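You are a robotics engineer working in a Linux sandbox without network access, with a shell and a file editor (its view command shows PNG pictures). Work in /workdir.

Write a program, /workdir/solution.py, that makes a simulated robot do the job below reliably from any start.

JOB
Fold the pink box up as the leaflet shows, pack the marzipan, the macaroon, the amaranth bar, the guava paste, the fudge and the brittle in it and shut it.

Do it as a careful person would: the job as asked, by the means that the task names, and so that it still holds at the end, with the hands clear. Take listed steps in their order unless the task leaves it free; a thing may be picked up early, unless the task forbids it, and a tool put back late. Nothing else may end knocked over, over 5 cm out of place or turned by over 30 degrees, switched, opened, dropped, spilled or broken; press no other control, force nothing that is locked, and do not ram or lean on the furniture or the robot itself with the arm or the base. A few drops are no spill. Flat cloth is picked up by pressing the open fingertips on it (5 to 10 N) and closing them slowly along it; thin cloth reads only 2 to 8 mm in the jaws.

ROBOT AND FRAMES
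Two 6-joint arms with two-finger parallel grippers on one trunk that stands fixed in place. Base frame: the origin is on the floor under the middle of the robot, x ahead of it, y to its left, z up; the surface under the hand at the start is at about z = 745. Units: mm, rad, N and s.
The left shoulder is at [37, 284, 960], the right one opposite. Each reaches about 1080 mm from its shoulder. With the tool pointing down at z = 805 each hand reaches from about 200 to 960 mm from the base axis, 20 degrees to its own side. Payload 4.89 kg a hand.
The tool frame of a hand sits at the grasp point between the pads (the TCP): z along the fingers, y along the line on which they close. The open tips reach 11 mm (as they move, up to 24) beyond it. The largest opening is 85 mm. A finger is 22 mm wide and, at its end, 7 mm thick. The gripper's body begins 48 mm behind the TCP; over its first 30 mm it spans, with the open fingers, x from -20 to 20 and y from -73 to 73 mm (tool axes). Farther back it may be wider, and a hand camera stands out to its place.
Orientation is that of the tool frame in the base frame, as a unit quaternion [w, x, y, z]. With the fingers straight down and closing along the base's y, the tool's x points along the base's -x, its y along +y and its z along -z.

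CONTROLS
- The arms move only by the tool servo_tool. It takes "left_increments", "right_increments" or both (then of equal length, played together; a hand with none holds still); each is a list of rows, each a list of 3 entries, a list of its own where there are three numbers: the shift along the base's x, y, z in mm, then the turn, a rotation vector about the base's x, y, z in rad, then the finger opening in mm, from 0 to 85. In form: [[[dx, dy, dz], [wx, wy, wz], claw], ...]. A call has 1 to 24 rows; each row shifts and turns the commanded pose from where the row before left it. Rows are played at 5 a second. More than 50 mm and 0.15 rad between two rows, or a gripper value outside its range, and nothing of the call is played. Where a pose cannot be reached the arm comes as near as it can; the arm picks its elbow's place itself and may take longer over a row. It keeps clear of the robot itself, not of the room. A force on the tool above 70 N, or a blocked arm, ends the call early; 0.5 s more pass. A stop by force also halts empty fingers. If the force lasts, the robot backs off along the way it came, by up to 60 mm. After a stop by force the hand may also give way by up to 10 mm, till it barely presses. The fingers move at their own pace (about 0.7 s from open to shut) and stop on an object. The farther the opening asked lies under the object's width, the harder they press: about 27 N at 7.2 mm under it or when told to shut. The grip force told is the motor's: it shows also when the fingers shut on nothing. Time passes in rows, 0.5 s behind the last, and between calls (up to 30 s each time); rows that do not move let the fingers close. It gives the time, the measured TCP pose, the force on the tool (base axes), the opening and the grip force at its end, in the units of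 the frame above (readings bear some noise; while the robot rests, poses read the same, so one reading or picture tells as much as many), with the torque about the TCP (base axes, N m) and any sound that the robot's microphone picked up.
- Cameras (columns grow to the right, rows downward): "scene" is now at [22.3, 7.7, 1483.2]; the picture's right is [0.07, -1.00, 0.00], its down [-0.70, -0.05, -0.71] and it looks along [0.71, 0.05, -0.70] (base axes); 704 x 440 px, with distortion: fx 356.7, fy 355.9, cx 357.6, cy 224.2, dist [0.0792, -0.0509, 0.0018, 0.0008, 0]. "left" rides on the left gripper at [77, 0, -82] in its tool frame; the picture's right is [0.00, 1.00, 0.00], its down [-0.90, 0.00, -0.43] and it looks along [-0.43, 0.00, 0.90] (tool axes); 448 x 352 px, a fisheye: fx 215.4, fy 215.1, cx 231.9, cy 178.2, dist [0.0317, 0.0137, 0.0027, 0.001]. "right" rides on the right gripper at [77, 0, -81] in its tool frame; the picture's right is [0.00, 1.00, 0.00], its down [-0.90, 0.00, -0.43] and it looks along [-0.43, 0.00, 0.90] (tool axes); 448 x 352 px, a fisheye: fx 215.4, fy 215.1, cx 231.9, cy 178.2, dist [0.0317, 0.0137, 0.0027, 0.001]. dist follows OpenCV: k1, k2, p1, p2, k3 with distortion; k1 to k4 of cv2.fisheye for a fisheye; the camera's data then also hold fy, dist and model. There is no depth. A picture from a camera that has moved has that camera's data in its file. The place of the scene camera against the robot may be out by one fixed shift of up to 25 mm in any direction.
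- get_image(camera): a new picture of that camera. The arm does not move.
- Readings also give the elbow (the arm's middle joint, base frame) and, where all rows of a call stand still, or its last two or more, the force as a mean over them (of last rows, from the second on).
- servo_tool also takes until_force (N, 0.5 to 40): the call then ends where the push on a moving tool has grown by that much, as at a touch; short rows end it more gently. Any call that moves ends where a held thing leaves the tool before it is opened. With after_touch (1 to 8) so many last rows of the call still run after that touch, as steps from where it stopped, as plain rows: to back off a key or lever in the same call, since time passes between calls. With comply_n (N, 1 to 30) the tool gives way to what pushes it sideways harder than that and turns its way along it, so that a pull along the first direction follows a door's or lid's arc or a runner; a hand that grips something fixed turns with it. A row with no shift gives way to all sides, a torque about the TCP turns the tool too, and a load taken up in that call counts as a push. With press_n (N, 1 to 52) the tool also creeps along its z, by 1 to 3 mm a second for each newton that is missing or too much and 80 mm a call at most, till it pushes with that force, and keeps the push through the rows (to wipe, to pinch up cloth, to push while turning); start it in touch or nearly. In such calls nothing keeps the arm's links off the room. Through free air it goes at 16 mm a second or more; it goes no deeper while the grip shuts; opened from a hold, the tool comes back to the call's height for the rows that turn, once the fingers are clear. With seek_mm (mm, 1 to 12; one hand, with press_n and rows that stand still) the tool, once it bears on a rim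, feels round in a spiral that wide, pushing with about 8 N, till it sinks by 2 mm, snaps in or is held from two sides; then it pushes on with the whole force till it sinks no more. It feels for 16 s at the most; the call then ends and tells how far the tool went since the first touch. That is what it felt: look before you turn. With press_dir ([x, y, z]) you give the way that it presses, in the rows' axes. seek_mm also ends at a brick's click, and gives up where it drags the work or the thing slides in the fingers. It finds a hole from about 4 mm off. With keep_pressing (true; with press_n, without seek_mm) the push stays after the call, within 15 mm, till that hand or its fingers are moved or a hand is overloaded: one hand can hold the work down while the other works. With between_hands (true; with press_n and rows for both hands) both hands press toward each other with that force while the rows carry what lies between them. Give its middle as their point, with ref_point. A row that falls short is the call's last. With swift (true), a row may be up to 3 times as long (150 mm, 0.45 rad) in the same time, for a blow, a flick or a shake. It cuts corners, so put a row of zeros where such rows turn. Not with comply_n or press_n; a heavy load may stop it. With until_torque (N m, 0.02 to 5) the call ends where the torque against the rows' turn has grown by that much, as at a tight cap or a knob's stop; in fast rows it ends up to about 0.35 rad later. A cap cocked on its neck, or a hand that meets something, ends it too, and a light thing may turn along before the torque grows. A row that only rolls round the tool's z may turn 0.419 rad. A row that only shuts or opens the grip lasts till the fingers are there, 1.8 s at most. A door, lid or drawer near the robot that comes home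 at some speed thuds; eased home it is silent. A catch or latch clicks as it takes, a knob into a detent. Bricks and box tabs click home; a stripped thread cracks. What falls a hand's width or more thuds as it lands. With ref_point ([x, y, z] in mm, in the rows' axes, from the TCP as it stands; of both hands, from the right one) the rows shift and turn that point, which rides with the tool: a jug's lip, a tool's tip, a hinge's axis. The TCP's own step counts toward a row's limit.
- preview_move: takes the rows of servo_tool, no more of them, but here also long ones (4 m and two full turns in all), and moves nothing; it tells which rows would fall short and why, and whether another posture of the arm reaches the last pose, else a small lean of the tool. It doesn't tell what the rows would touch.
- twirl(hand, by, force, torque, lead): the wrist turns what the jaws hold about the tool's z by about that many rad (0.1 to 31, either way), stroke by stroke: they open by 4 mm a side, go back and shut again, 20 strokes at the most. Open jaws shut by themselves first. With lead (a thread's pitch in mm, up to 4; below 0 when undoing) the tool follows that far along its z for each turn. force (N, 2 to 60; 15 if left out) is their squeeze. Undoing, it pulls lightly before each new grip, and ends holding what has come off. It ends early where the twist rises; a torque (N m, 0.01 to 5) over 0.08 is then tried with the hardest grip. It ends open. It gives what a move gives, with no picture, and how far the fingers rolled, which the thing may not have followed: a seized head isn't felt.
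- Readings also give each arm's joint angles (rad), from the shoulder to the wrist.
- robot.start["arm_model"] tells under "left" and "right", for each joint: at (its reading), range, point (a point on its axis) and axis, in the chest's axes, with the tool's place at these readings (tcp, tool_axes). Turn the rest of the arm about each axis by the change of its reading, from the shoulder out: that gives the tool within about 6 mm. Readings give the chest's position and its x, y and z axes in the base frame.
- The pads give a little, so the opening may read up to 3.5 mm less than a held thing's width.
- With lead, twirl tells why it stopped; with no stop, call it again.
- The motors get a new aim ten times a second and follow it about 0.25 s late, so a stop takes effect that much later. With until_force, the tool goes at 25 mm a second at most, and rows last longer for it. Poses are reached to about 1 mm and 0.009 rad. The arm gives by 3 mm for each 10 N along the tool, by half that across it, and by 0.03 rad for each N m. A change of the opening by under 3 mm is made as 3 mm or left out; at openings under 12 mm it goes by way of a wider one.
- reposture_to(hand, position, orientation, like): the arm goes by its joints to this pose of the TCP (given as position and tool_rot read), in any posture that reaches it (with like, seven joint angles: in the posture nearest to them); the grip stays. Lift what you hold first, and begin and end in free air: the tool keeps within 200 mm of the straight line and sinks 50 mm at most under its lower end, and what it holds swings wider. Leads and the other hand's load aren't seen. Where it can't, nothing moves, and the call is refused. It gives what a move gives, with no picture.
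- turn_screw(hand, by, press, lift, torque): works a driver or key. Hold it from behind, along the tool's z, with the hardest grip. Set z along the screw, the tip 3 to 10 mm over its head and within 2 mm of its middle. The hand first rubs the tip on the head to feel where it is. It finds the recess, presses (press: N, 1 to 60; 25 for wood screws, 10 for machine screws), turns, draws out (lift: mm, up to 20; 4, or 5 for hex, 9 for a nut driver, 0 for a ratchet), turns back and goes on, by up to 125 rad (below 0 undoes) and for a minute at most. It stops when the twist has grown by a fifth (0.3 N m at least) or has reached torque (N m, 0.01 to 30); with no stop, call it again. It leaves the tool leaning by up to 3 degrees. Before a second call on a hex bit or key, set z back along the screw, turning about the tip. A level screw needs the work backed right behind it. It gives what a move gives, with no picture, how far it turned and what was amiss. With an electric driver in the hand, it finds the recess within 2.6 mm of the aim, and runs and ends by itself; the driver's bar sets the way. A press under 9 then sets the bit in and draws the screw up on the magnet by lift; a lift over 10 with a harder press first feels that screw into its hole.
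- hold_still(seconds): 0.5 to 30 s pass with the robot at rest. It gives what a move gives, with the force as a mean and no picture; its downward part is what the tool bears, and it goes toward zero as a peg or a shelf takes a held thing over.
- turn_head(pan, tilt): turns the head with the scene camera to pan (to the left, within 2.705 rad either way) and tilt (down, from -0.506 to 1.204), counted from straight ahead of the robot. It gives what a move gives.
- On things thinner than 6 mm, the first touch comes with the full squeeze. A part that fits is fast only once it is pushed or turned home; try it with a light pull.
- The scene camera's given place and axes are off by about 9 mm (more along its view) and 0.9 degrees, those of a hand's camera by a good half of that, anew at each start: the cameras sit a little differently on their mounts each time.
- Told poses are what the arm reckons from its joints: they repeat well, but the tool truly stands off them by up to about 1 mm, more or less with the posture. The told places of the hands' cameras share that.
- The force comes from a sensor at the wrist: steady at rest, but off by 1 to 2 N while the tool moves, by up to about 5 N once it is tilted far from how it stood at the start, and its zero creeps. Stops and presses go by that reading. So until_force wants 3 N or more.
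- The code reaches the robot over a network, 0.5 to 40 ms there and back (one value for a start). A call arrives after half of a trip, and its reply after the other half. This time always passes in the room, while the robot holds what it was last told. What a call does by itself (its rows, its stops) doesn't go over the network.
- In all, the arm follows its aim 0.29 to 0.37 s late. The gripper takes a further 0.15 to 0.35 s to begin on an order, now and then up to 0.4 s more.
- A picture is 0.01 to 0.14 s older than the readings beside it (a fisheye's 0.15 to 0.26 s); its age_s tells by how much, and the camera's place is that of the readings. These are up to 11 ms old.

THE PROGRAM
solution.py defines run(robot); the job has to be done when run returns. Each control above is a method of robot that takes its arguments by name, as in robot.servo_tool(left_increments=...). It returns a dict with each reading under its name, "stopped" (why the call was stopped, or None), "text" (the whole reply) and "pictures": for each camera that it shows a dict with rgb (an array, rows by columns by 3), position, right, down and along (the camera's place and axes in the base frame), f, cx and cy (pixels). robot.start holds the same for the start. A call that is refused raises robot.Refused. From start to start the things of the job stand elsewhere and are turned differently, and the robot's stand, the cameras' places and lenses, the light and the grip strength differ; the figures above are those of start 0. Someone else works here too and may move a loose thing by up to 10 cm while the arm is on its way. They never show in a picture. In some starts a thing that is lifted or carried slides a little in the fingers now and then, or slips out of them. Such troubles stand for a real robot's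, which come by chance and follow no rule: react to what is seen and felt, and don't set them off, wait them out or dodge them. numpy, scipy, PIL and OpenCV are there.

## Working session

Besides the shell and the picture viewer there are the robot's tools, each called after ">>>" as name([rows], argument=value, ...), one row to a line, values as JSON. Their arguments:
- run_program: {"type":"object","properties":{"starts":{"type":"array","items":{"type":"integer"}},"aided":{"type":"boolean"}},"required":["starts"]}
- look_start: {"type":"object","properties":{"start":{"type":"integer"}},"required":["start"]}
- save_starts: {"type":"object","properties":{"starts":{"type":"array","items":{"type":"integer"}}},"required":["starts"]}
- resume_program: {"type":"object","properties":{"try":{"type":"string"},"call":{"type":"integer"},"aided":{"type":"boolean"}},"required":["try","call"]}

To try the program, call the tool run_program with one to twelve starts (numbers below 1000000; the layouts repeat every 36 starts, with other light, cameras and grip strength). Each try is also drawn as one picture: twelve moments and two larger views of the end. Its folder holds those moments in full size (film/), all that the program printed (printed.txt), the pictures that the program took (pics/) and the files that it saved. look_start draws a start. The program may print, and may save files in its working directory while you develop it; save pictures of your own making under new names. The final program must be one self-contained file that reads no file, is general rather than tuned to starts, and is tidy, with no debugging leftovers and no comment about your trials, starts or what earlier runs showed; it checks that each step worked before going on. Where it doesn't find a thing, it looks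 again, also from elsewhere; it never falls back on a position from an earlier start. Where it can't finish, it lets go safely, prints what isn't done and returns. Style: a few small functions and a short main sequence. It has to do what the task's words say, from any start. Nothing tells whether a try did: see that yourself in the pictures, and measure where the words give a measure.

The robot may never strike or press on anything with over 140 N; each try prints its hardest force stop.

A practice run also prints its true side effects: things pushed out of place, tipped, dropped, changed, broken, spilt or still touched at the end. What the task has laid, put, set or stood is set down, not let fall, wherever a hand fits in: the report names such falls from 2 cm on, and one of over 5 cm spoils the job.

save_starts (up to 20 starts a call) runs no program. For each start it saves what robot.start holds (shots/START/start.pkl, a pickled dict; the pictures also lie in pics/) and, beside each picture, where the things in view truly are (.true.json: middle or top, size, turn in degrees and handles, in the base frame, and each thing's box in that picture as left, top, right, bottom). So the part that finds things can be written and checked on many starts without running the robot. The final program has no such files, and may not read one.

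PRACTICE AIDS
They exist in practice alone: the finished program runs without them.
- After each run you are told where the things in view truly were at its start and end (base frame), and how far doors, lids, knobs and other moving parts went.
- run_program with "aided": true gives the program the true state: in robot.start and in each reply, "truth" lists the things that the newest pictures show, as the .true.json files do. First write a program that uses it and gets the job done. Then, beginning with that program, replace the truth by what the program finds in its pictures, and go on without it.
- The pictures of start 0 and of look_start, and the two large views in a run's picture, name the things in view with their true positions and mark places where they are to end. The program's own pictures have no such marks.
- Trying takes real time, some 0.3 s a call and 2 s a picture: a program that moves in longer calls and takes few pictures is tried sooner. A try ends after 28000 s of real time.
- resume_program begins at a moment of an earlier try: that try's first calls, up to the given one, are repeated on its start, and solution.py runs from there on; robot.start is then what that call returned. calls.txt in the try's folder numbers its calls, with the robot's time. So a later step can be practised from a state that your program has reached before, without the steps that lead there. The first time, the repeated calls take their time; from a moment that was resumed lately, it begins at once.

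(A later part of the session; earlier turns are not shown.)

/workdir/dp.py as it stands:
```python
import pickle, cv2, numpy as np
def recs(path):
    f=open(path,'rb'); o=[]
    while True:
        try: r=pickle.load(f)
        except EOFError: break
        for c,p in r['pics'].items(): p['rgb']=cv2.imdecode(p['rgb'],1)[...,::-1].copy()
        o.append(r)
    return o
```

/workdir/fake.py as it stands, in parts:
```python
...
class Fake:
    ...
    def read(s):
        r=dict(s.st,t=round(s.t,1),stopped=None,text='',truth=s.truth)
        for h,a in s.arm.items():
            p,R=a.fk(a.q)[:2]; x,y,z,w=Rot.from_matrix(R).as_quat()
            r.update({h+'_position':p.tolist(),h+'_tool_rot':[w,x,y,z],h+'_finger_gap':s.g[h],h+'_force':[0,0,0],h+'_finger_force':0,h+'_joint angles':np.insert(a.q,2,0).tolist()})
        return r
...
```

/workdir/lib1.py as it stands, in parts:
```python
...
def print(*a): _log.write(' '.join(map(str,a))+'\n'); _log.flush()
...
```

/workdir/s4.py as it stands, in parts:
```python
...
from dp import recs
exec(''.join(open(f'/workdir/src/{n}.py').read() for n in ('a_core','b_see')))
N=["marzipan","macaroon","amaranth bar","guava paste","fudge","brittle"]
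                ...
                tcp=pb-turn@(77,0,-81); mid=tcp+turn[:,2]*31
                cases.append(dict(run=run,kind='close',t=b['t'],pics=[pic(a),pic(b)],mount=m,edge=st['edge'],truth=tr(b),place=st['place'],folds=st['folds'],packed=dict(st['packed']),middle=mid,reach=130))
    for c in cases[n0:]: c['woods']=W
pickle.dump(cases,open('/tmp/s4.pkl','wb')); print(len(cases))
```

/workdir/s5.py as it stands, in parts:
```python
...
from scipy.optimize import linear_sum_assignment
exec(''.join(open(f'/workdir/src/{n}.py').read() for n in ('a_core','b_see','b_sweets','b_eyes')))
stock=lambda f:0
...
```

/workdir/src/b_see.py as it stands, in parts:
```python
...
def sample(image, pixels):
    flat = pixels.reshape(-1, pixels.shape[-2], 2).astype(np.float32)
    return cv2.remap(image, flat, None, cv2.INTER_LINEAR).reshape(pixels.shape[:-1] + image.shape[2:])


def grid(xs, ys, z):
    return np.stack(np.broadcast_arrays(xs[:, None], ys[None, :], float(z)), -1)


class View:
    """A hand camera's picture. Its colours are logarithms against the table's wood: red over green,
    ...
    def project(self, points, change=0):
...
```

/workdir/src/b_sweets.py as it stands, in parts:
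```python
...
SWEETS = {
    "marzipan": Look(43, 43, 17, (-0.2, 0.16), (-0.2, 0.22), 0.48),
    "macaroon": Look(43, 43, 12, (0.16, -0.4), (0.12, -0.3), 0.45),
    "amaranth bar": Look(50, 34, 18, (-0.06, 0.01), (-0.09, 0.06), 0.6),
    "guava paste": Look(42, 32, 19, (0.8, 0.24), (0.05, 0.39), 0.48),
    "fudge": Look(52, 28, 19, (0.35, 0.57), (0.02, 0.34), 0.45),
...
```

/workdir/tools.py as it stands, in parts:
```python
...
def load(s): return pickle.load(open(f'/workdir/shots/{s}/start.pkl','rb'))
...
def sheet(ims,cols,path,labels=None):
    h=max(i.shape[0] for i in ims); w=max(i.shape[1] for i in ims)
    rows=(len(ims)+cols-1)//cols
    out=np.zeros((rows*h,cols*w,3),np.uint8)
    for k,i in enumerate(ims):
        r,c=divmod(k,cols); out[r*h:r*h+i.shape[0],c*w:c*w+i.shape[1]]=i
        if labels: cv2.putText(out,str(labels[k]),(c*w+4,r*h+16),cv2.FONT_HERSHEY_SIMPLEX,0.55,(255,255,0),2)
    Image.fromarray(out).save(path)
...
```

```bash
cd /workdir; ./lg 041 | cut -c1-330; grep -H "MISSED\|turned by [^0]" runs/041*/log.txt | cut -c10-
```

```text
== 11 L11 t=577.9 drags 2 locks 1 qu (0.53, '58.6') qmin (0.59, '524.8') | The box is folded, packed and shut.
    edge 580
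   at  marz [47 -50 11] maca [-30 -49 13] amar [43 4 12] guav [-35 2 12] fudg [37 58 12] brit [-33 57 11]
    grips 39.2/10.5 42.4/18.3 34.0/18.5 29.1/2.9 28.1/19.1 32.0/18.4
== 13 L13 t=626.3 drags 3 locks 1 qu (0.53, '45.9') qmin (0.6, '426.8') | The box is folded, packed and shut.
    edge 580; 326.4 ev0.60 {('flap', -1): 94, 'back': 3; 407.5 LOST marzipan; 499.4 LOST guava paste
   at  marz [41 -53 11] maca [-30 -48 13] amar [38 3 12] guav [-34 2 12] fudg [36 58 12] brit [-32 59 11]
    grips 40.0/8.2 39.6/8.7 42.4/20.3 34.0/20.0 30.4/0.0 28.3/0.0 27.1/0.1 29.5/2.6 28.1/19.8 31.9/20.4
== 2 L2 t=601.3 drags 4 locks 1 qu (0.7, '43.2') qmin (0.65, '469.4') | The box is folded, packed and shut.
    edge 678
   at  marz [42 -51 11] maca [-31 -48 13] amar [42 4 12] guav [-35 4 12] fudg [37 59 12] brit [-34 58 11]
    grips 39.2/11.5 42.8/18.4 34.0/18.1 29.5/2.0 28.0/18.9 32.1/18.2
== 28 L28 t=611.1 drags 3 locks 1 qu (0.83, '52.4') qmin (0.75, '471.0') | The box is folded, packed and shut.
    edge 632
   at  marz [38 -53 11] maca [-29 -47 13] amar [37 2 12] guav [-33 4 12] fudg [39 57 12] brit [-35 60 11]
    grips 40.2/8.9 42.9/19.2 33.9/19.5 29.2/2.9 28.5/19.6 32.0/19.4
== 306 L18 t=600.3 drags 4 locks 1 qu (0.56, '68.3') qmin (0.69, '430.6') | The box is folded, packed and shut.
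    edge 580; 430.6 touched -0.308527198176181
   at  marz [41 -47 11] maca [-36 -47 13] amar [41 4 12] guav [-37 3 12] fudg [40 58 12] brit [-37 59 11]
    grips 39.6/12.5 42.4/21.1 34.0/17.0 29.2/2.4 28.4/16.6 32.0/17.0
== 39 L3 t=666.0 drags 3 locks 2 qu (0.7, '44.7') qmin (0.69, '472.9') | The box is folded, packed and shut.
    edge 580; 341.3 ev0.69 {('flap', -1): 94, 'back': 3; 497.9 LOST guava paste; 517.3 LOST guava paste; 542.6 LOST guava paste
   at  marz [40 -52 11] maca [-30 -49 13] amar [38 3 12] guav [-35 3 12] fudg [38 59 12] brit [-34 59 11]
    grips 39.6/8.0 42.3/18.1 34.0/18.6 27.2/13.1 30.4/0.2 28.4/0.1 27.2/0.1 25.7/11.8 30.4/1.5 28.1/18.1 32.0/18.6
== 403 L7 t=615.5 drags 2 locks 1 qu (0.5, '59.9') qmin (0.68, '436.8') | The box is folded, packed and shut.
    edge 578; 485.6 LOST guava paste
   at  marz [39 -52 11] maca [-25 -45 13] amar [37 4 12] guav [-34 3 12] fudg [41 59 12] brit [-34 58 11]
    grips 39.6/8.7 42.3/18.4 34.0/18.8 30.4/0.0 28.4/0.0 27.2/0.1 29.2/2.6 28.4/18.3 32.5/18.8
== 413 L17 t=589.9 drags 4 locks 1 qu (0.51, '12.0') qmin (0.76, '417.7') | The box is folded, packed and shut.
    edge 580
   at  marz [41 -52 11] maca [-29 -48 13] amar [37 4 12] guav [-33 3 12] fudg [39 58 12] brit [-32 58 11]
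    grips 39.3/10.7 42.4/18.7 34.1/17.8 29.1/2.5 28.3/18.4 32.0/18.4
== 416 L20 t=578.5 drags 2 locks 1 qu (0.69, '11.7') qmin (0.8, '450.3') | The box is folded, packed and shut.
    edge 578
   at  marz [39 -53 11] maca [-29 -48 13] amar [39 3 12] guav [-33 3 12] fudg [39 57 12] brit [-36 58 11]
    grips 39.6/8.7 42.9/17.4 34.1/18.0 30.4/1.8 28.4/17.9 31.9/18.0
== 9 L9 t=594.8 drags 2 locks 1 qu (0.57, '46.1') qmin (0.79, '113.1') | The box is folded, packed and shut.
    edge 630; 407.3 LOST marzipan
   at  marz [43 -52 11] maca [-30 -48 13] amar [38 3 12] guav [-35 3 12] fudg [39 58 12] brit [-35 59 11]
    grips 40.0/9.3 42.8/18.3 34.0/18.0 30.4/0.9 29.2/3.0 28.1/18.4 31.9/18.3
start11/log.txt:   MISSED in stock marzipan
start11/log.txt:   MISSED close marzipan
start11/log.txt:   MISSED in stock amaranth bar
start11/log.txt:   MISSED in stock brittle
start13/log.txt:   MISSED in stock guava paste
start28/log.txt:   MISSED close amaranth bar
start306/log.txt:   turned by 40
start39/log.txt:   MISSED in stock guava paste
start403/log.txt:   MISSED in stock marzipan
start403/log.txt:   MISSED close marzipan
start403/log.txt:   MISSED in stock amaranth bar
start403/log.txt:   MISSED close amaranth bar
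start403/log.txt:   MISSED in stock guava paste
start403/log.txt:   MISSED in stock fudge
start413/log.txt:   turned by 20
start416/log.txt:   turned by -20
start9/log.txt:   turned by 20
start9/log.txt:   MISSED in stock marzipan
start9/log.txt:   turned by 20
start9/log.txt:   MISSED in stock amaranth bar
start9/log.txt:   MISSED close brittle
```

```bash
cd /workdir; cat > s23.py <<'E'
import sys,numpy as np
from dp import recs
from tools import sheet,up
ims=[];lab=[]
for run in sys.argv[1:]:
    R=recs(f'runs/{run}/data.pkl'); P=[r for r in R if list(r['pics'])==['right'] and ('flap',0) in r['state']['folds']]
    for r in [R[1]]+[P[1],P[2]]+[[p for p in P if len(p['state']['packed'])==2][2]]:
        ims.append(r['pics']['right']['rgb']); lab.append(f"{run[9:]} {r['t']}")
sheet(ims,4,'/tmp/a.png',lab)
E
python s23.py 041_start403 041_start11 041_start9 041_start28
```

```text
(no output)
```

View /tmp/a.png

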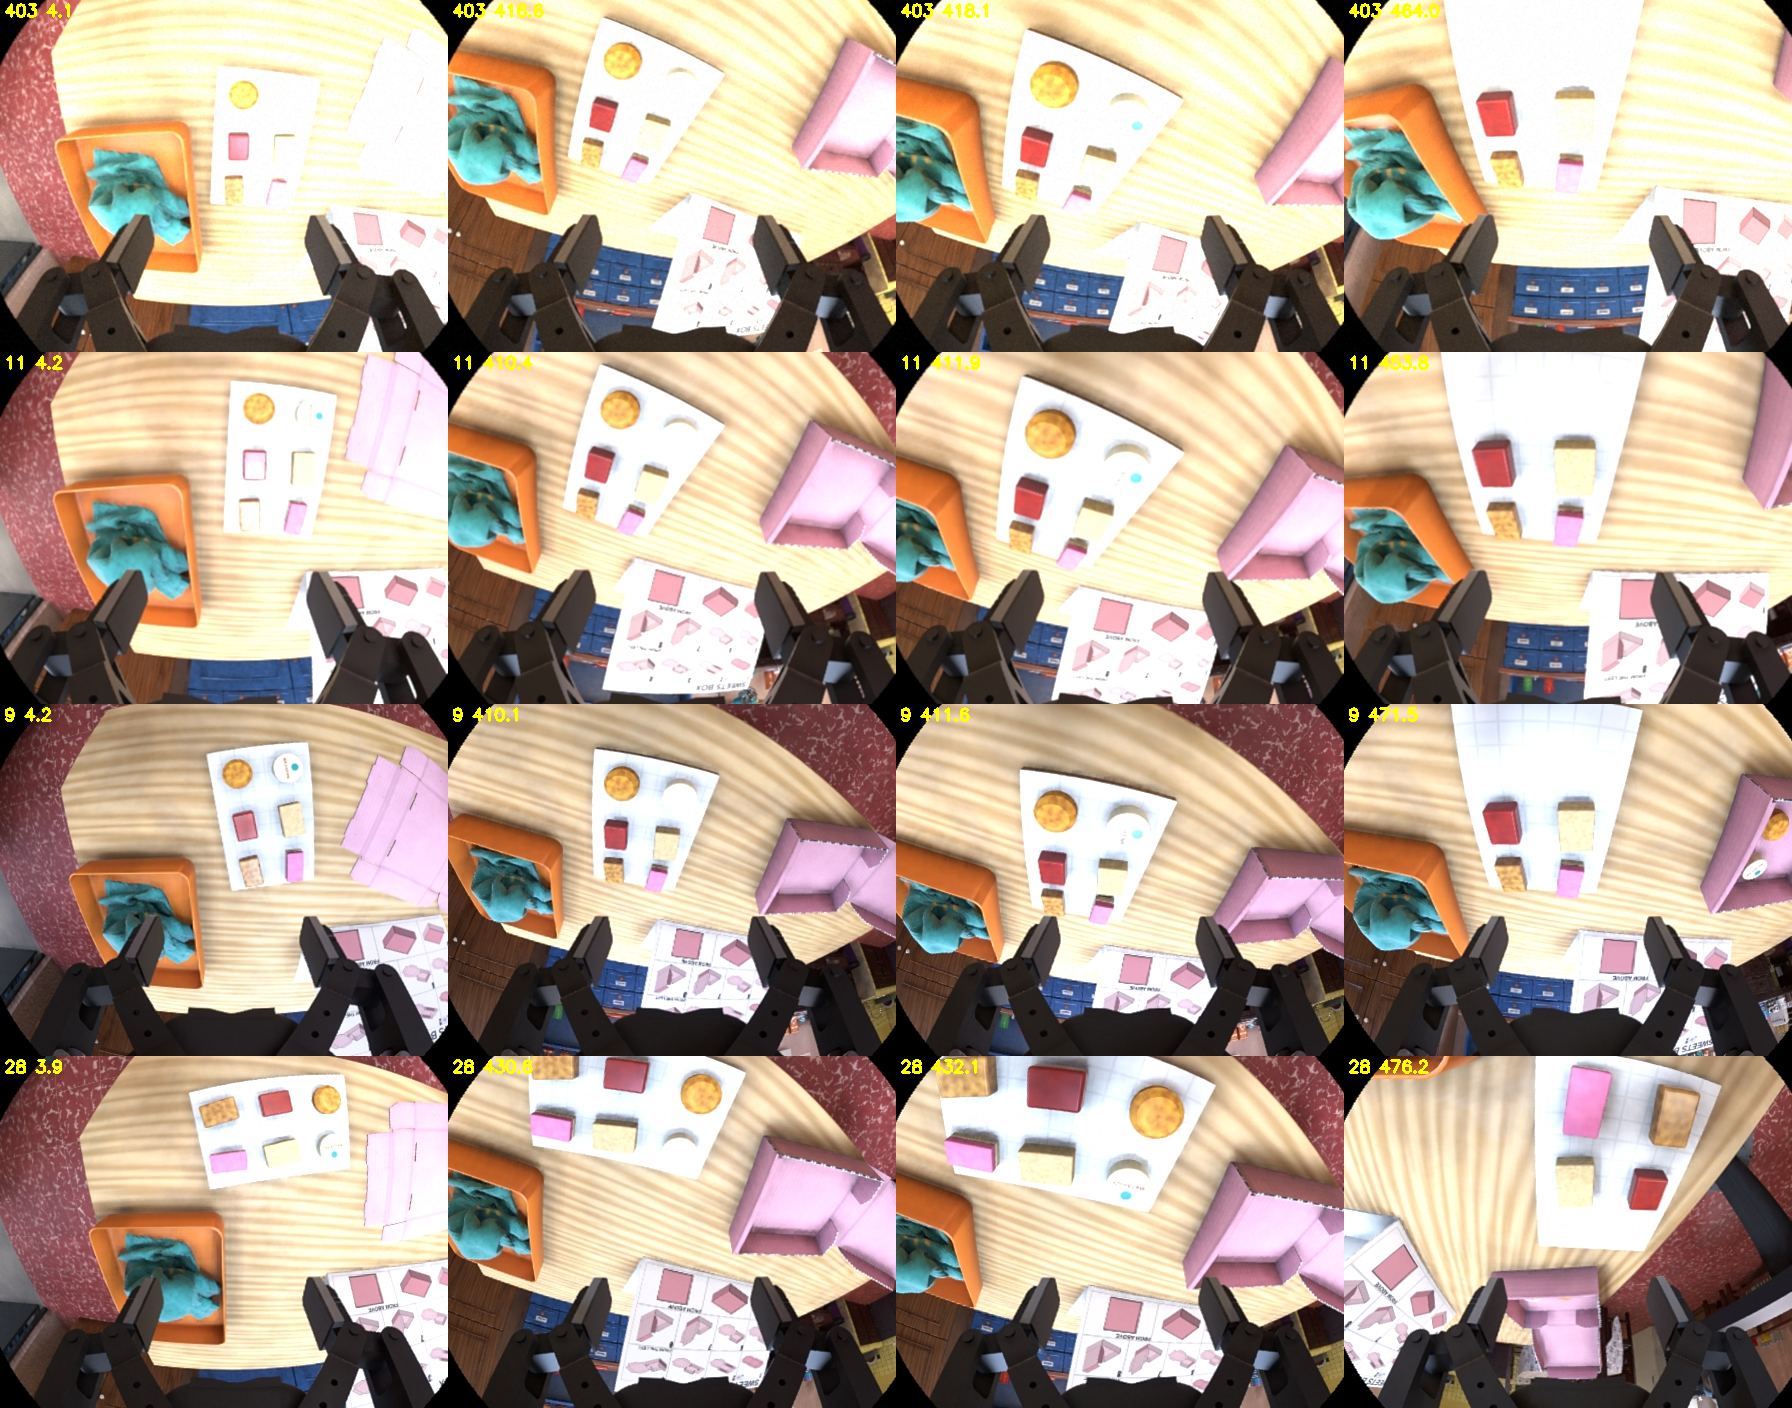

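```bash
cd /workdir; sed -i "s/packed=dict(st\['packed'\])/packed=set(st['packed'])/" s4.py; ls -d runs/0[234]*/data.pkl | cut -c6-8 | uniq -c | tr '\n' ' '; time python s4.py 027 028 029 030 031 032 034 035 036 041 2>&1 | tail -3; cat > s24.py <<'E'
import sys, pickle, numpy as np, cv2
exec(''.join(open(f'/workdir/src/{n}.py').read() for n in ('a_core','b_see','b_sweets')))
C=pickle.load(open('/tmp/s4.pkl','rb'))
rows=[]
for c in C:
    w=np.median(c['woods'],0); f=np.clip((w[0]+w[2]-5.42)/0.13,0,1)
    for p in c['pics']:
        v=View({**p,'rgb':cv2.imdecode(p['rgb'],1)},c['mount'],list(c['woods']),c['edge'])
        for k,(n,l) in enumerate(SWEETS.items()):
            if n in c['packed'] or n not in c['truth']: continue
            t,yaw=c['truth'][n]
            if t[2]<759 or t[2]>770: continue
            pts=grid(t[0]+np.arange(-8,9,2),t[1]+np.arange(-8,9,2),754+l.height); px=v.project(pts)
            if sample(v.clear,px).min()<0.9: continue
            rows.append([k,*(sample(v.colour,px).mean((0,1))[:2]+f*(w[:2]-(0.17,-0.26))),f,c['kind']=='close'])
R=np.array(rows); np.save('/tmp/tints.npy',R)
img=np.full((900,1200,3),255,np.uint8); P=lambda a,b:(int(350+a*800),int(480-b*650))
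for a in np.arange(-0.4,1.01,0.1): cv2.line(img,P(a,-1),P(a,1),(230,230,230)); cv2.putText(img,'%.1f'%a,P(a,-0.62),0,0.4,(0,0,0))
for b in np.arange(-0.6,0.8,0.1): cv2.line(img,P(-1,b),P(2,b),(230,230,230)); cv2.putText(img,'%.1f'%b,P(-0.42,b),0,0.4,(0,0,0))
col=[(0,170,170),(255,140,0),(150,150,0),(200,0,0),(230,0,230),(90,50,0)]
for k,a,b,f,_ in R: cv2.circle(img,P(a,b),4 if f>0.5 else 1,col[int(k)],1)
for k,l in enumerate(SWEETS.values()): cv2.line(img,P(*l.tint),P(*l.glaring),(0,0,0),2); cv2.circle(img,P(*l.tint),6,(0,0,0),2)
cv2.imwrite('/tmp/a.png',img[...,::-1]); print(len(R), sorted({(c['run'][4:],round(float(np.median(c['woods'],0)[[0,2]].sum()),2)) for c in C},key=lambda x:-x[1])[:16])
E
python s24.py
```

```text
      8 022       6 023       1 024       8 026      10 027       4 028       2 029       3 030       4 031      12 032       1 033       3 034       6 035       6 036       4 037       3 038      10 041 skip runs/031_start51/data.pkl
skip runs/031_start67/data.pkl
489
3961 [('start403', 5.57), ('start11', 5.57), ('start40', 5.56), ('start28', 5.55), ('start306', 5.54), ('start46', 5.53), ('start43', 5.51), ('start46', 5.51), ('start2', 5.49), ('start9', 5.49), ('start65', 5.46), ('start39', 5.46), ('start76', 5.45), ('start39', 5.44), ('start416', 5.43), ('start69', 5.42)]
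real	0m46.920s
user	0m43.042s
sys	0m2.548s
```

View /tmp/a.png

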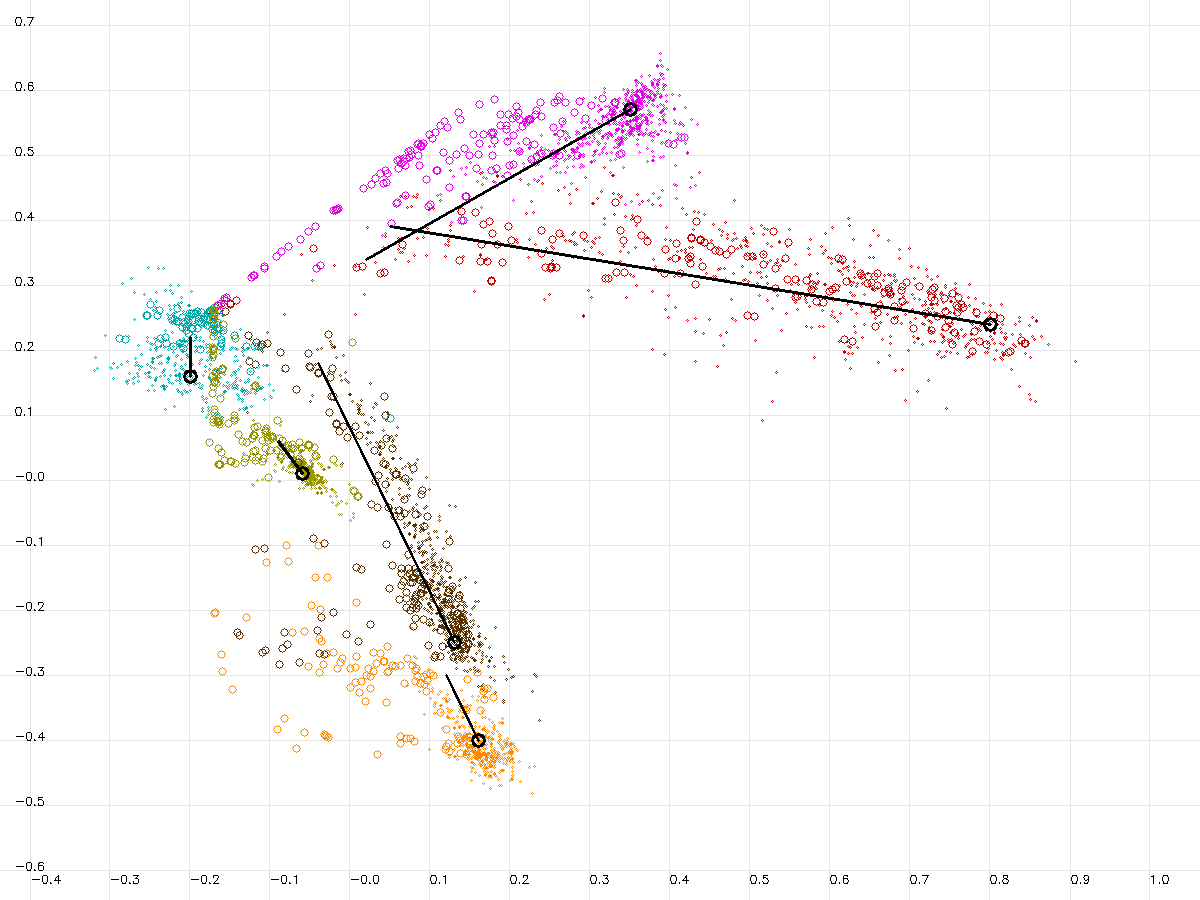

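```bash
cd /workdir; cat mk; wc -l src/*; cat src/b_sweets.py
```

```text
#!/bin/bash
# mk [extra file] : dev build ;  mk final : tidy build
cd /workdir
if [ "$1" = final ]; then cat src/a_core.py src/b_see.py src/b_sweets.py src/b_eyes.py src/c_job.py | grep -v '#dev$' > solution.py
else cat src/a_core.py src/b_see.py src/b_sweets.py src/b_eyes.py src/c_job.py src/z_dev.py $1 > solution.py; fi
   222 src/a_core.py
   136 src/b_eyes.py
   186 src/b_see.py
    31 src/b_see_aided.py
   106 src/b_sweets.py
   646 src/c_job.py
   124 src/old_b_eyes_032.txt
   130 src/old_b_eyes_036.txt
    62 src/old_b_sweets_027.txt
    82 src/old_b_sweets_036.txt
   460 src/old_c_job_022.txt
   512 src/old_c_job_024.txt
   512 src/old_c_job_024b.txt
   589 src/old_c_job_032.txt
   620 src/old_c_job_036.txt
    21 src/x_drop.py
    15 src/x_grip.py
    29 src/x_near.py
    14 src/x_truth.py
    30 src/x_wood.py
    62 src/z_dev.py
  4589 total


# The height is that of the rim that is seen from above; in glare the tint turns into the second one.
Look = namedtuple("Look", "length width height tint glaring least_score")
# The point is the middle of the foot; a round sweet has no yaw.
Sighting = namedtuple("Sighting", "point yaw look score")

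SWEETS = {
    "marzipan": Look(43, 43, 17, (-0.2, 0.16), (-0.2, 0.22), 0.48),
    "macaroon": Look(43, 43, 12, (0.16, -0.4), (0.12, -0.3), 0.45),
    "amaranth bar": Look(50, 34, 18, (-0.06, 0.01), (-0.09, 0.06), 0.6),
    "guava paste": Look(42, 32, 19, (0.8, 0.24), (0.05, 0.39), 0.48),
    "fudge": Look(52, 28, 19, (0.35, 0.57), (0.02, 0.34), 0.45),
    "brittle": Look(50, 32, 17, (0.13, -0.25), (-0.04, 0.18), 0.6),
}
GROUNDS = {0: (vec(0, 0), -0.1), 9: (vec(-0.16, 0.25), 0)}      # table and board, by height: colour, odds
RIGHT_SIDE = vec(840, -110, 0)          # the middle of the table's part that only the right hand serves
SPOTS = np.arange(-34, 35, 2)[:, None] + 1j * np.arange(-34, 35, 2)


def ring(radius):
    return np.uint8(np.abs(np.abs(SPOTS) - radius) < 2)


def looks_after_fall(name):
    """A sweet that fell may lie as before, on its back or on its edge."""
    look = SWEETS[name]
    if look.length == look.width:
        return [look]
    back = look._replace(tint=(0.1, 0.35), glaring=(-0.15, 0.18)) if name == "fudge" else look     # white underneath
    return [look, back, back._replace(width=look.height, height=look.width, least_score=look.least_score + 0.1)]


def rim_points(sighting):
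    point, yaw, look, _ = sighting
    circle = np.array([(cos(a), sin(a), 0) for a in range(0, 360, 10)])
    rim = circle / np.linalg.norm(circle, 2 if yaw is None else np.inf, axis=1, keepdims=True)
    return point + rim * (look.length / 2, look.width / 2, 0) @ rz(yaw or 0).T


def rim_kernel(look, yaw):
    """Rewards edges on a sweet's rim and not within it. Directions are squared complex numbers."""
    spot = SPOTS * np.exp(-1j * np.radians(yaw))
    along, across = np.abs(spot.real) + 1 - look.length / 2, np.abs(spot.imag) + 1 - look.width / 2
    if look.length == look.width:
        off, normal = np.abs(spot) + 1 - look.width / 2, np.exp(2j * np.angle(spot))
    else:
        off, normal = np.maximum(along, across), np.sign(along - across)
    rim, within = np.exp(-(off / 1.5) ** 2), np.abs(off + 9) < 4.5
    weights = rim / rim.sum() - (0.7 * within / within.sum() if look.width > 20 else 0)
    return np.conj(normal * np.exp(2j * np.radians(yaw))) * weights


def top_view(views, points):
    """The edges that the views agree on at these points, and the colours there."""
    edges, tints, seen = 0, 0, 0
    for view in views:
        pixels = view.project(points)
        colour = sample(view.colour, pixels)
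        clear = cv2.erode(np.float32(sample(view.clear, pixels) > 0.9), np.ones((3, 3)))
        edge = (cv2.Sobel(colour, -1, 0, 1) + 1j * cv2.Sobel(colour, -1, 1, 0)) ** 2 @ [2, 2, 1]
        edges += clear * edge / (np.abs(edge) + 0.045)
        tints += clear[..., None] * colour[..., :2]
        seen += clear
    return edges / np.maximum(seen, 1), np.where(seen[..., None] > 0, tints / np.maximum(seen, 1)[..., None], -0.5)


def sweet_scores(views, looks, points):
    """How well a sweet's rim, colour and ground match at these points of the table, by foot, yaw and look."""
    scores = {}
    for look, (foot, (below, odds)) in product(looks, GROUNDS.items()):
        edges, tints = top_view(views, points + UP * (TABLE_Z + foot + look.height - 1.5))
        backing = cv2.filter2D(np.exp(-((tints - below) ** 2).sum(-1) / 0.03), -1, ring(32) / ring(32).sum())
        stray, whiter = cv2.blur(tints, (9, 9)) - look.tint, np.subtract(look.glaring, look.tint)
        glare = np.clip(stray @ whiter / (whiter @ whiter), 0, 1)
        unlike = ((stray - glare[..., None] * whiter) ** 2).sum(-1) / 0.06 + 0.15 * glare ** 2
        likely = odds + 0.3 * backing - unlike - look.least_score
        if look is SWEETS["marzipan"]:  # white on white, it may show little more than its teal dot
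            red = cv2.blur(tints[..., 0], (3, 3))
            likely += 0.25 * cv2.dilate(np.clip((cv2.erode(red, ring(10)) - red) / 0.12, 0, 1), ring(9))
        for yaw in range(0, 180, 10) if look.length > look.width else [None]:
            scores[foot, yaw, look] = fftconvolve(edges, rim_kernel(look, yaw or 0), "same").real + likely
    return scores


def find_sweets(views, looks, middle, reach, allowed, known):
    """Shares the names out among the eight likeliest spots, with an eye on where the sweets were before.
    Returns the sightings of those that are seen."""
    steps, names = np.arange(-reach, reach + 1, 2), list(looks)
    points = grid(middle[0] + steps, middle[1] + steps, 0)
    scores = [sweet_scores(views, looks[name], points) for name in names]
    best = np.where(allowed(points), [np.max(list(each.values()), 0) for each in scores], -9)
    peaks, table, found = [], np.zeros((len(names), 8)), {}
    for column in range(8):
        apart = np.linalg.norm(points - points.reshape(-1, 3)[best.max(0).argmax()], axis=-1)
        peaks.append([np.unravel_index(np.where(apart < 10, each, -99).argmax(), apart.shape) for each in best])
        for row, (name, at) in enumerate(zip(names, peaks[-1])):
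            stayed = name in known and np.linalg.norm(known[name].point - points[at]) < 22
            table[row, column] = max(0, best[row][at] + 0.12 * stayed)
        best[:, apart < 32] = -9
    for row, column in zip(*linear_sum_assignment(-table)):
        if table[row, column] > 0:
            at = peaks[column][row]
            foot, yaw, look = max(scores[row], key=lambda key: scores[row][key][at])
            found[names[row]] = Sighting(points[at] + UP * foot, yaw, look, table[row, column])
    return found
```

```bash
cd /workdir; cat src/b_see.py; cat s5.py
```

```text
# ---------------------------------------------------------------- seeing

def around(outline, spacing=9):
    """Points all along a closed outline."""
    corners = np.array(outline, float)
    return np.vstack([np.linspace(a, b, 1 + int(np.linalg.norm(b - a) / spacing), endpoint=False)
                      for a, b in zip(corners, np.roll(corners, -1, 0))])


def blank_panels():
    """Each panel's parent, a point on its crease, the way it extends and its outline, all when flat."""
    def strip(parent, start, end, wide, narrow):
        return parent, (0, start), EY * np.sign(end), [(-wide, start), (wide, start), (narrow, end), (-narrow, end)]

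    panels = {"floor": strip(None, -96.6, 96.6, 91.5, 91.5),
              "front": strip("floor", -96.6, -146.8, 92, 92), "top": strip("front", -146.8, -153.4, 89, 89),
              "inner": strip("top", -153.4, -200, 88, 85), "back": strip("floor", 96.6, 146.7, 89.5, 89.5),
              "lid": strip("back", 146.7, 329.7, 87.1, 87.1), ("flap", 0): strip("lid", 329.7, 369.3, 82, 69)}
    for side in (-1, 1):
        wall = [(91.5, -93.2), (139.3, -93.2), (139.3, 93.2), (91.5, 93.2)]
        wing = [(87.1, 153), (95, 156), (106, 165), (117, 180), (127.3, 198), (127.3, 304), (87.1, 319)]
        panels["side", side] = "floor", (side * 91.5, 0), side * EX, vec(side, 1) * wall
        panels["flap", side] = "lid", (side * 87.1, 0), side * EX, vec(side, 1) * wing
        panels["tab", side] = "inner", (0, -200), -EY, vec(side, 1) * [(34, -200), (67, -200), (66, -203), (35, -203)]
        for end in (-1, 1):
            ear = [(93, 93.2), (138.5, 93.2), (137.8, 130 - end), (129.5, 150 - end), (93, 150 - end)]
            panels["ear", side, end] = ("side", side), (0, end * 93.2), end * EY, vec(side, end) * ear
    return {name: (parent, vec(*crease, 1.5), np.cross(way, UP), around(outline))
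            for name, (parent, crease, way, outline) in panels.items()}


PANELS = blank_panels()


def box_outlines(place, folds):
    """The outlines of both faces of every panel of the box, folded so far, in the base frame."""
    frames, outlines = {None: (rz(place[2]), vec(place[0], place[1], TABLE_Z))}, {}
    for name, (parent, crease, axis, flat) in PANELS.items():
        turn, origin = frames[parent]
        folded = turn @ cv2.Rodrigues(axis * np.radians(folds.get(name, 0)))[0]
        frames[name] = folded, origin + (turn - folded) @ crease
        outlines[name] = [np.c_[flat, np.full(len(flat), z)] @ folded.T + frames[name][1] for z in (0, 3)]
    return outlines


def sample(image, pixels):
    flat = pixels.reshape(-1, pixels.shape[-2], 2).astype(np.float32)
    return cv2.remap(image, flat, None, cv2.INTER_LINEAR).reshape(pixels.shape[:-1] + image.shape[2:])


def grid(xs, ys, z):
    return np.stack(np.broadcast_arrays(xs[:, None], ys[None, :], float(z)), -1)


class View:
    """A hand camera's picture. Its colours are logarithms against the table's wood: red over green,
    blue over green, and green. The mount is the camera's error in place and turn, and woods
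    gathers how the wood has looked to that camera."""

    def __init__(self, picture, mount, woods, edge):
        self.picture, self.mount = picture, mount
        self.position, self.axes = vec(*picture["position"]), np.array([picture[k] for k in ("right", "down", "along")])
        red, green, blue = cv2.split(np.log(cv2.GaussianBlur(np.float32(picture["rgb"]), (0, 0), 0.7) + 8))
        colour = np.dstack([red - green, blue - green, green])
        table = sample(colour, self.project(grid(np.arange(20, 380, 8) + edge, np.arange(-350, 600, 8), TABLE_Z)))
        table = table[table[..., 2] > 4.2]
        if len(table) < 50:
            table = colour.reshape(-1, 3)
        woods.append(np.median(table[table[:, 1] <= np.percentile(table[:, 1], 35)], 0))
        self.colour = colour - np.median(woods, 0)
        reddish, bluish, light = cv2.split(self.colour)
        hidden = (light < -0.55) & (reddish < 0.1) & (bluish > 0.1) | (light < -1.7)    # fingers, the lens's rim
        self.clear = np.float32(cv2.dilate(np.uint8(hidden), np.ones((3, 3))) == 0)

    def project(self, points, change=0):
        mount, lens = self.mount + change, self.picture
        local = ((points - self.position) @ self.axes.T - mount[:3]) @ cv2.Rodrigues(np.radians(mount[3:]))[0]
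        x, y, z = np.moveaxis(local, -1, 0)
        radius = np.hypot(x, y) + 1e-9
        angle = np.arctan2(radius, z)
        scale = angle * np.polyval([*lens["dist"][::-1], 1], np.minimum(angle, 1.6) ** 2) / radius
        return np.stack([lens["f"] * x * scale + lens["cx"], lens["fy"] * y * scale + lens["cy"]], -1)

    def silhouette(self, outlines):
        """The box's mask, which of its outlines' points lie on the mask's rim, and the rim's normals there."""
        faces = [self.project(face) for pair in outlines.values() for face in pair]
        mask = np.zeros(np.multiply(self.clear.shape, 2), np.uint8)
        for face in faces + [(a + b) / 2 for a, b in zip(faces[::2], faces[1::2])]:
            cv2.fillPoly(mask, [np.int32(face * 16 + 4)], 1, shift=3)
        pixels = np.vstack(faces)
        normals = np.vstack([np.roll(face, 1, 0) - np.roll(face, -1, 0) for face in faces]) @ [[0, 1], [-1, 0]]
        normals /= np.linalg.norm(normals, axis=1, keepdims=True) + 1e-9
        covered = sample(mask, 2 * (pixels[:, None] + normals[:, None] * vec(-5, -1, 1, 5)[:, None]) + 0.5).astype(int)
        way = covered @ [1, 1, -1, -1] / 2
        clear = sample(self.clear, pixels[:, None] + normals[:, None] * vec(-3, 0, 3)[:, None]).min(1)
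        rim = (np.abs(way) == 1) & (clear > 0.9)
        return mask[::2, ::2], rim, (normals * way[:, None])[rim]

    def pinkness(self):
        """From -1 to 1: what could be card, before it is known how the card looks in this picture."""
        reddish, bluish, light = cv2.split(self.colour)
        return np.clip(np.minimum((bluish - 0.14) / 0.08, (light - 1.3 * reddish + 1.15) / 0.2), -1, 1) * self.clear

    def likeness(self, core, hull):
        """From -1 to 1: whether a pixel's colour is commoner within the core or next to the hull."""
        cells = np.clip((self.colour - (-0.5, -0.5, -1.8)) / (0.06, 0.05, 0.12), 0, 23).astype(int) @ [576, 24, 1]
        inside = cv2.erode(core, np.ones((5, 5))) * self.clear
        beside = (cv2.dilate(hull, np.ones((41, 41))) - cv2.dilate(hull, np.ones((5, 5)))) * self.clear
        counts = [np.bincount(cells.ravel(), part.ravel(), 24 ** 3).reshape(24, 24, 24) for part in (inside, beside)]
        within, without = (gaussian_filter(count, 0.8).ravel() / (count.sum() + 1) + 1e-5 for count in counts)
        return np.float32((within - without) / (within + without))[cells] * self.clear


def stacked(outlines):
    return np.vstack([face for pair in outlines.values() for face in pair])


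def search_box(views, place, folds, reach, turns):
    """The place, up to so far from the given one, where the box's rim best parts pink from the rest."""
    steps = np.arange(-reach, reach + 1, 12)
    shifts, best = grid(steps, steps, 0).reshape(-1, 1, 3), (-np.inf, place)
    pinks = [cv2.GaussianBlur(view.pinkness(), (0, 0), 3) for view in views]
    for turn in np.arange(-turns, turns + 1, 6):
        outlines, score = box_outlines(place + (0, 0, turn), folds), np.zeros(len(shifts))
        for view, pink in zip(views, pinks):
            _, rim, normals = view.silhouette(outlines)
            if rim.sum() > 20:
                pixels, out = view.project(stacked(outlines)[rim][::4] + shifts), 7 * normals[::4]
                score += (sample(pink, pixels - out) - sample(pink, pixels + out)).sum(1)
        best = max(best, (score.max(), place + shifts[score.argmax(), 0] + (0, 0, turn)), key=lambda pair: pair[0])
    return best[1]


def fit_box(views, start, folds, spread, mounts=()):
    """Fits the box's place, and the given mounts, to the rims in the views.
    Returns the place and the share of the rims that was found where it belongs."""
    place, spread = start, vec(spread, spread, spread / 3, *[4, 4, 4, 0.5, 0.5, 0.5] * len(mounts))
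    for reach in (16, 12, 8, 5, 4, 4):
        outlines, slopes, misses = box_outlines(place, folds), [], []
        points, moved = stacked(outlines), [stacked(box_outlines(place + 0.1 * unit, folds)) for unit in np.eye(3)]
        for view in views:
            mask, rim, normals = view.silhouette(outlines)
            if rim.sum() < 10:
                continue
            pixels, offsets = view.project(points[rim]), np.arange(-reach - 3, reach + 4)
            across = sample(view.likeness(mask, mask), pixels[:, None] + normals[:, None] * offsets[:, None])
            at = 3 + np.cumsum(across, 1)[:, 3:-3].argmax(1)
            near = np.take_along_axis(across, at[:, None] + np.arange(-2, 4), 1)
            sharp = near[:, :2].mean(1) - near[:, -2:].mean(1) > 0.7
            misses.append(np.where(sharp, offsets[at] + 0.5 + near[:, 1:5].sum(1) / 2, 99))
            others = [view.project(other[rim]) for other in moved] + [
                view.project(points[rim], 0.1 * unit * (mount is view.mount)) for mount in mounts for unit in np.eye(6)]
            slopes.append(np.array([((other - pixels) * normals).sum(1) / 0.1 for other in others]).T)
        if not misses:
            return start, 0
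        slopes, misses, step = np.vstack(slopes), np.concatenate(misses), np.zeros(len(spread))
        for _ in range(4):
            weighted = slopes.T * (misses < 99) / (1 + ((misses - slopes @ step) / (reach / 4)) ** 2) ** 2 / 4
            drift = np.concatenate([place - start, *mounts])
            step = np.linalg.solve(weighted @ slopes + np.diag(spread ** -2.0), weighted @ misses - drift / spread ** 2)
        place = place + step[:3]
        for mount, change in zip(mounts, step[3:].reshape(-1, 6)):
            mount += change
    return place, (np.abs(misses) < 2.5).sum() / max(len(misses), 80)


def evidence(views, place, before, after):
    """From -1 to 1: whether the views show the box with the folds before or with those after."""
    votes = area = 0
    for view in views:
        old, new = (view.silhouette(box_outlines(place, folds))[0] for folds in (before, after))
        change = cv2.morphologyEx(old ^ new, cv2.MORPH_OPEN, np.ones((4, 4))) * (2.0 * new - 1) * view.clear
        votes, area = votes + (view.likeness(old & new, old | new) * change).sum(), area + np.abs(change).sum()
    return votes / (area + 100)


def table_edge(views):
    """The x at which the dark floor gives way to the table's top."""
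    xs, score = np.arange(440, 800, 2), 0
    for view in views:
        pixels = view.project(grid(xs, np.arange(-250, 450, 6), TABLE_Z))
        light, seen = sample(view.colour, pixels)[..., 2], sample(np.ones_like(view.clear), pixels) > 0.99
        score += (np.tanh((light[6:] - light[:-6]) / 0.5) * (seen[6:] & seen[:-6])).sum(1)
    return xs[3 + score.argmax()]
import sys, pickle, numpy as np, cv2
from multiprocessing import Pool
from scipy.optimize import linear_sum_assignment
exec(''.join(open(f'/workdir/src/{n}.py').read() for n in ('a_core','b_see','b_sweets','b_eyes')))
stock=lambda f:0
for a in sys.argv[1:]: exec(a)
C=pickle.load(open('/tmp/s4.pkl','rb'))
def one(c):
    cv2.setNumThreads(1)
    vs=[View({**p,'rgb':cv2.imdecode(p['rgb'],1)},c['mount'],list(c['woods']),c['edge']) for p in c['pics']]
    e=Eyes.__new__(Eyes); e.place,e.folds,e.packed,e.edge=c['place'],c['folds'],c['packed'],c['edge']
    if c["kind"]!="close": c["middle"],c["reach"]=RIGHT_SIDE,260
    names=[n for n in SWEETS if n not in c['packed']]
    f=find_sweets(vs,{n:[SWEETS[n]] for n in names},c['middle'],c['reach'],e.open_ground,{})
    o=[]
    for n in names:
        t,yaw=c['truth'][n]; d=np.linalg.norm(t[:2]-c['middle'][:2])
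        o.append((n,d,)+((np.linalg.norm(f[n][0][:2]-t[:2]),f[n][3],wrap(f[n][1]-yaw,180) if f[n][1] is not None else 0,f[n][0][2]) if n in f else (None,0,0,0)))
    return o
if __name__=='__main__':
    with Pool(2) as P: O=P.map(one,C)
    for kind in ('survey','stock','close'):
        print(kind)
        for n in SWEETS:
            X=[(x,c) for o,c in zip(O,C) if c['kind']==kind for x in o if x[0]==n]
            main=[(x,c) for x,c in X if kind!='close' or x[1]<30]
            good=[x for x,c in main if x[2] is not None and x[2]<22]
            print(' ',n[:4],len(main),'min',np.sort([x[3] for x in good])[:3].round(2),'emax %.1f'%max(x[2] for x in good),'yaw %.0f'%max(abs(x[4]) for x in good),'missed',[(c['run'][9:],c['t']) for x,c in main if x[2] is None][:5],
                  'WRONG',sorted([(round(float(x[3]),2),round(x[2]),c['run'][9:],c['t']) for x,c in X if x[2] is not None and x[2]>=22])[::-1][:5])
```

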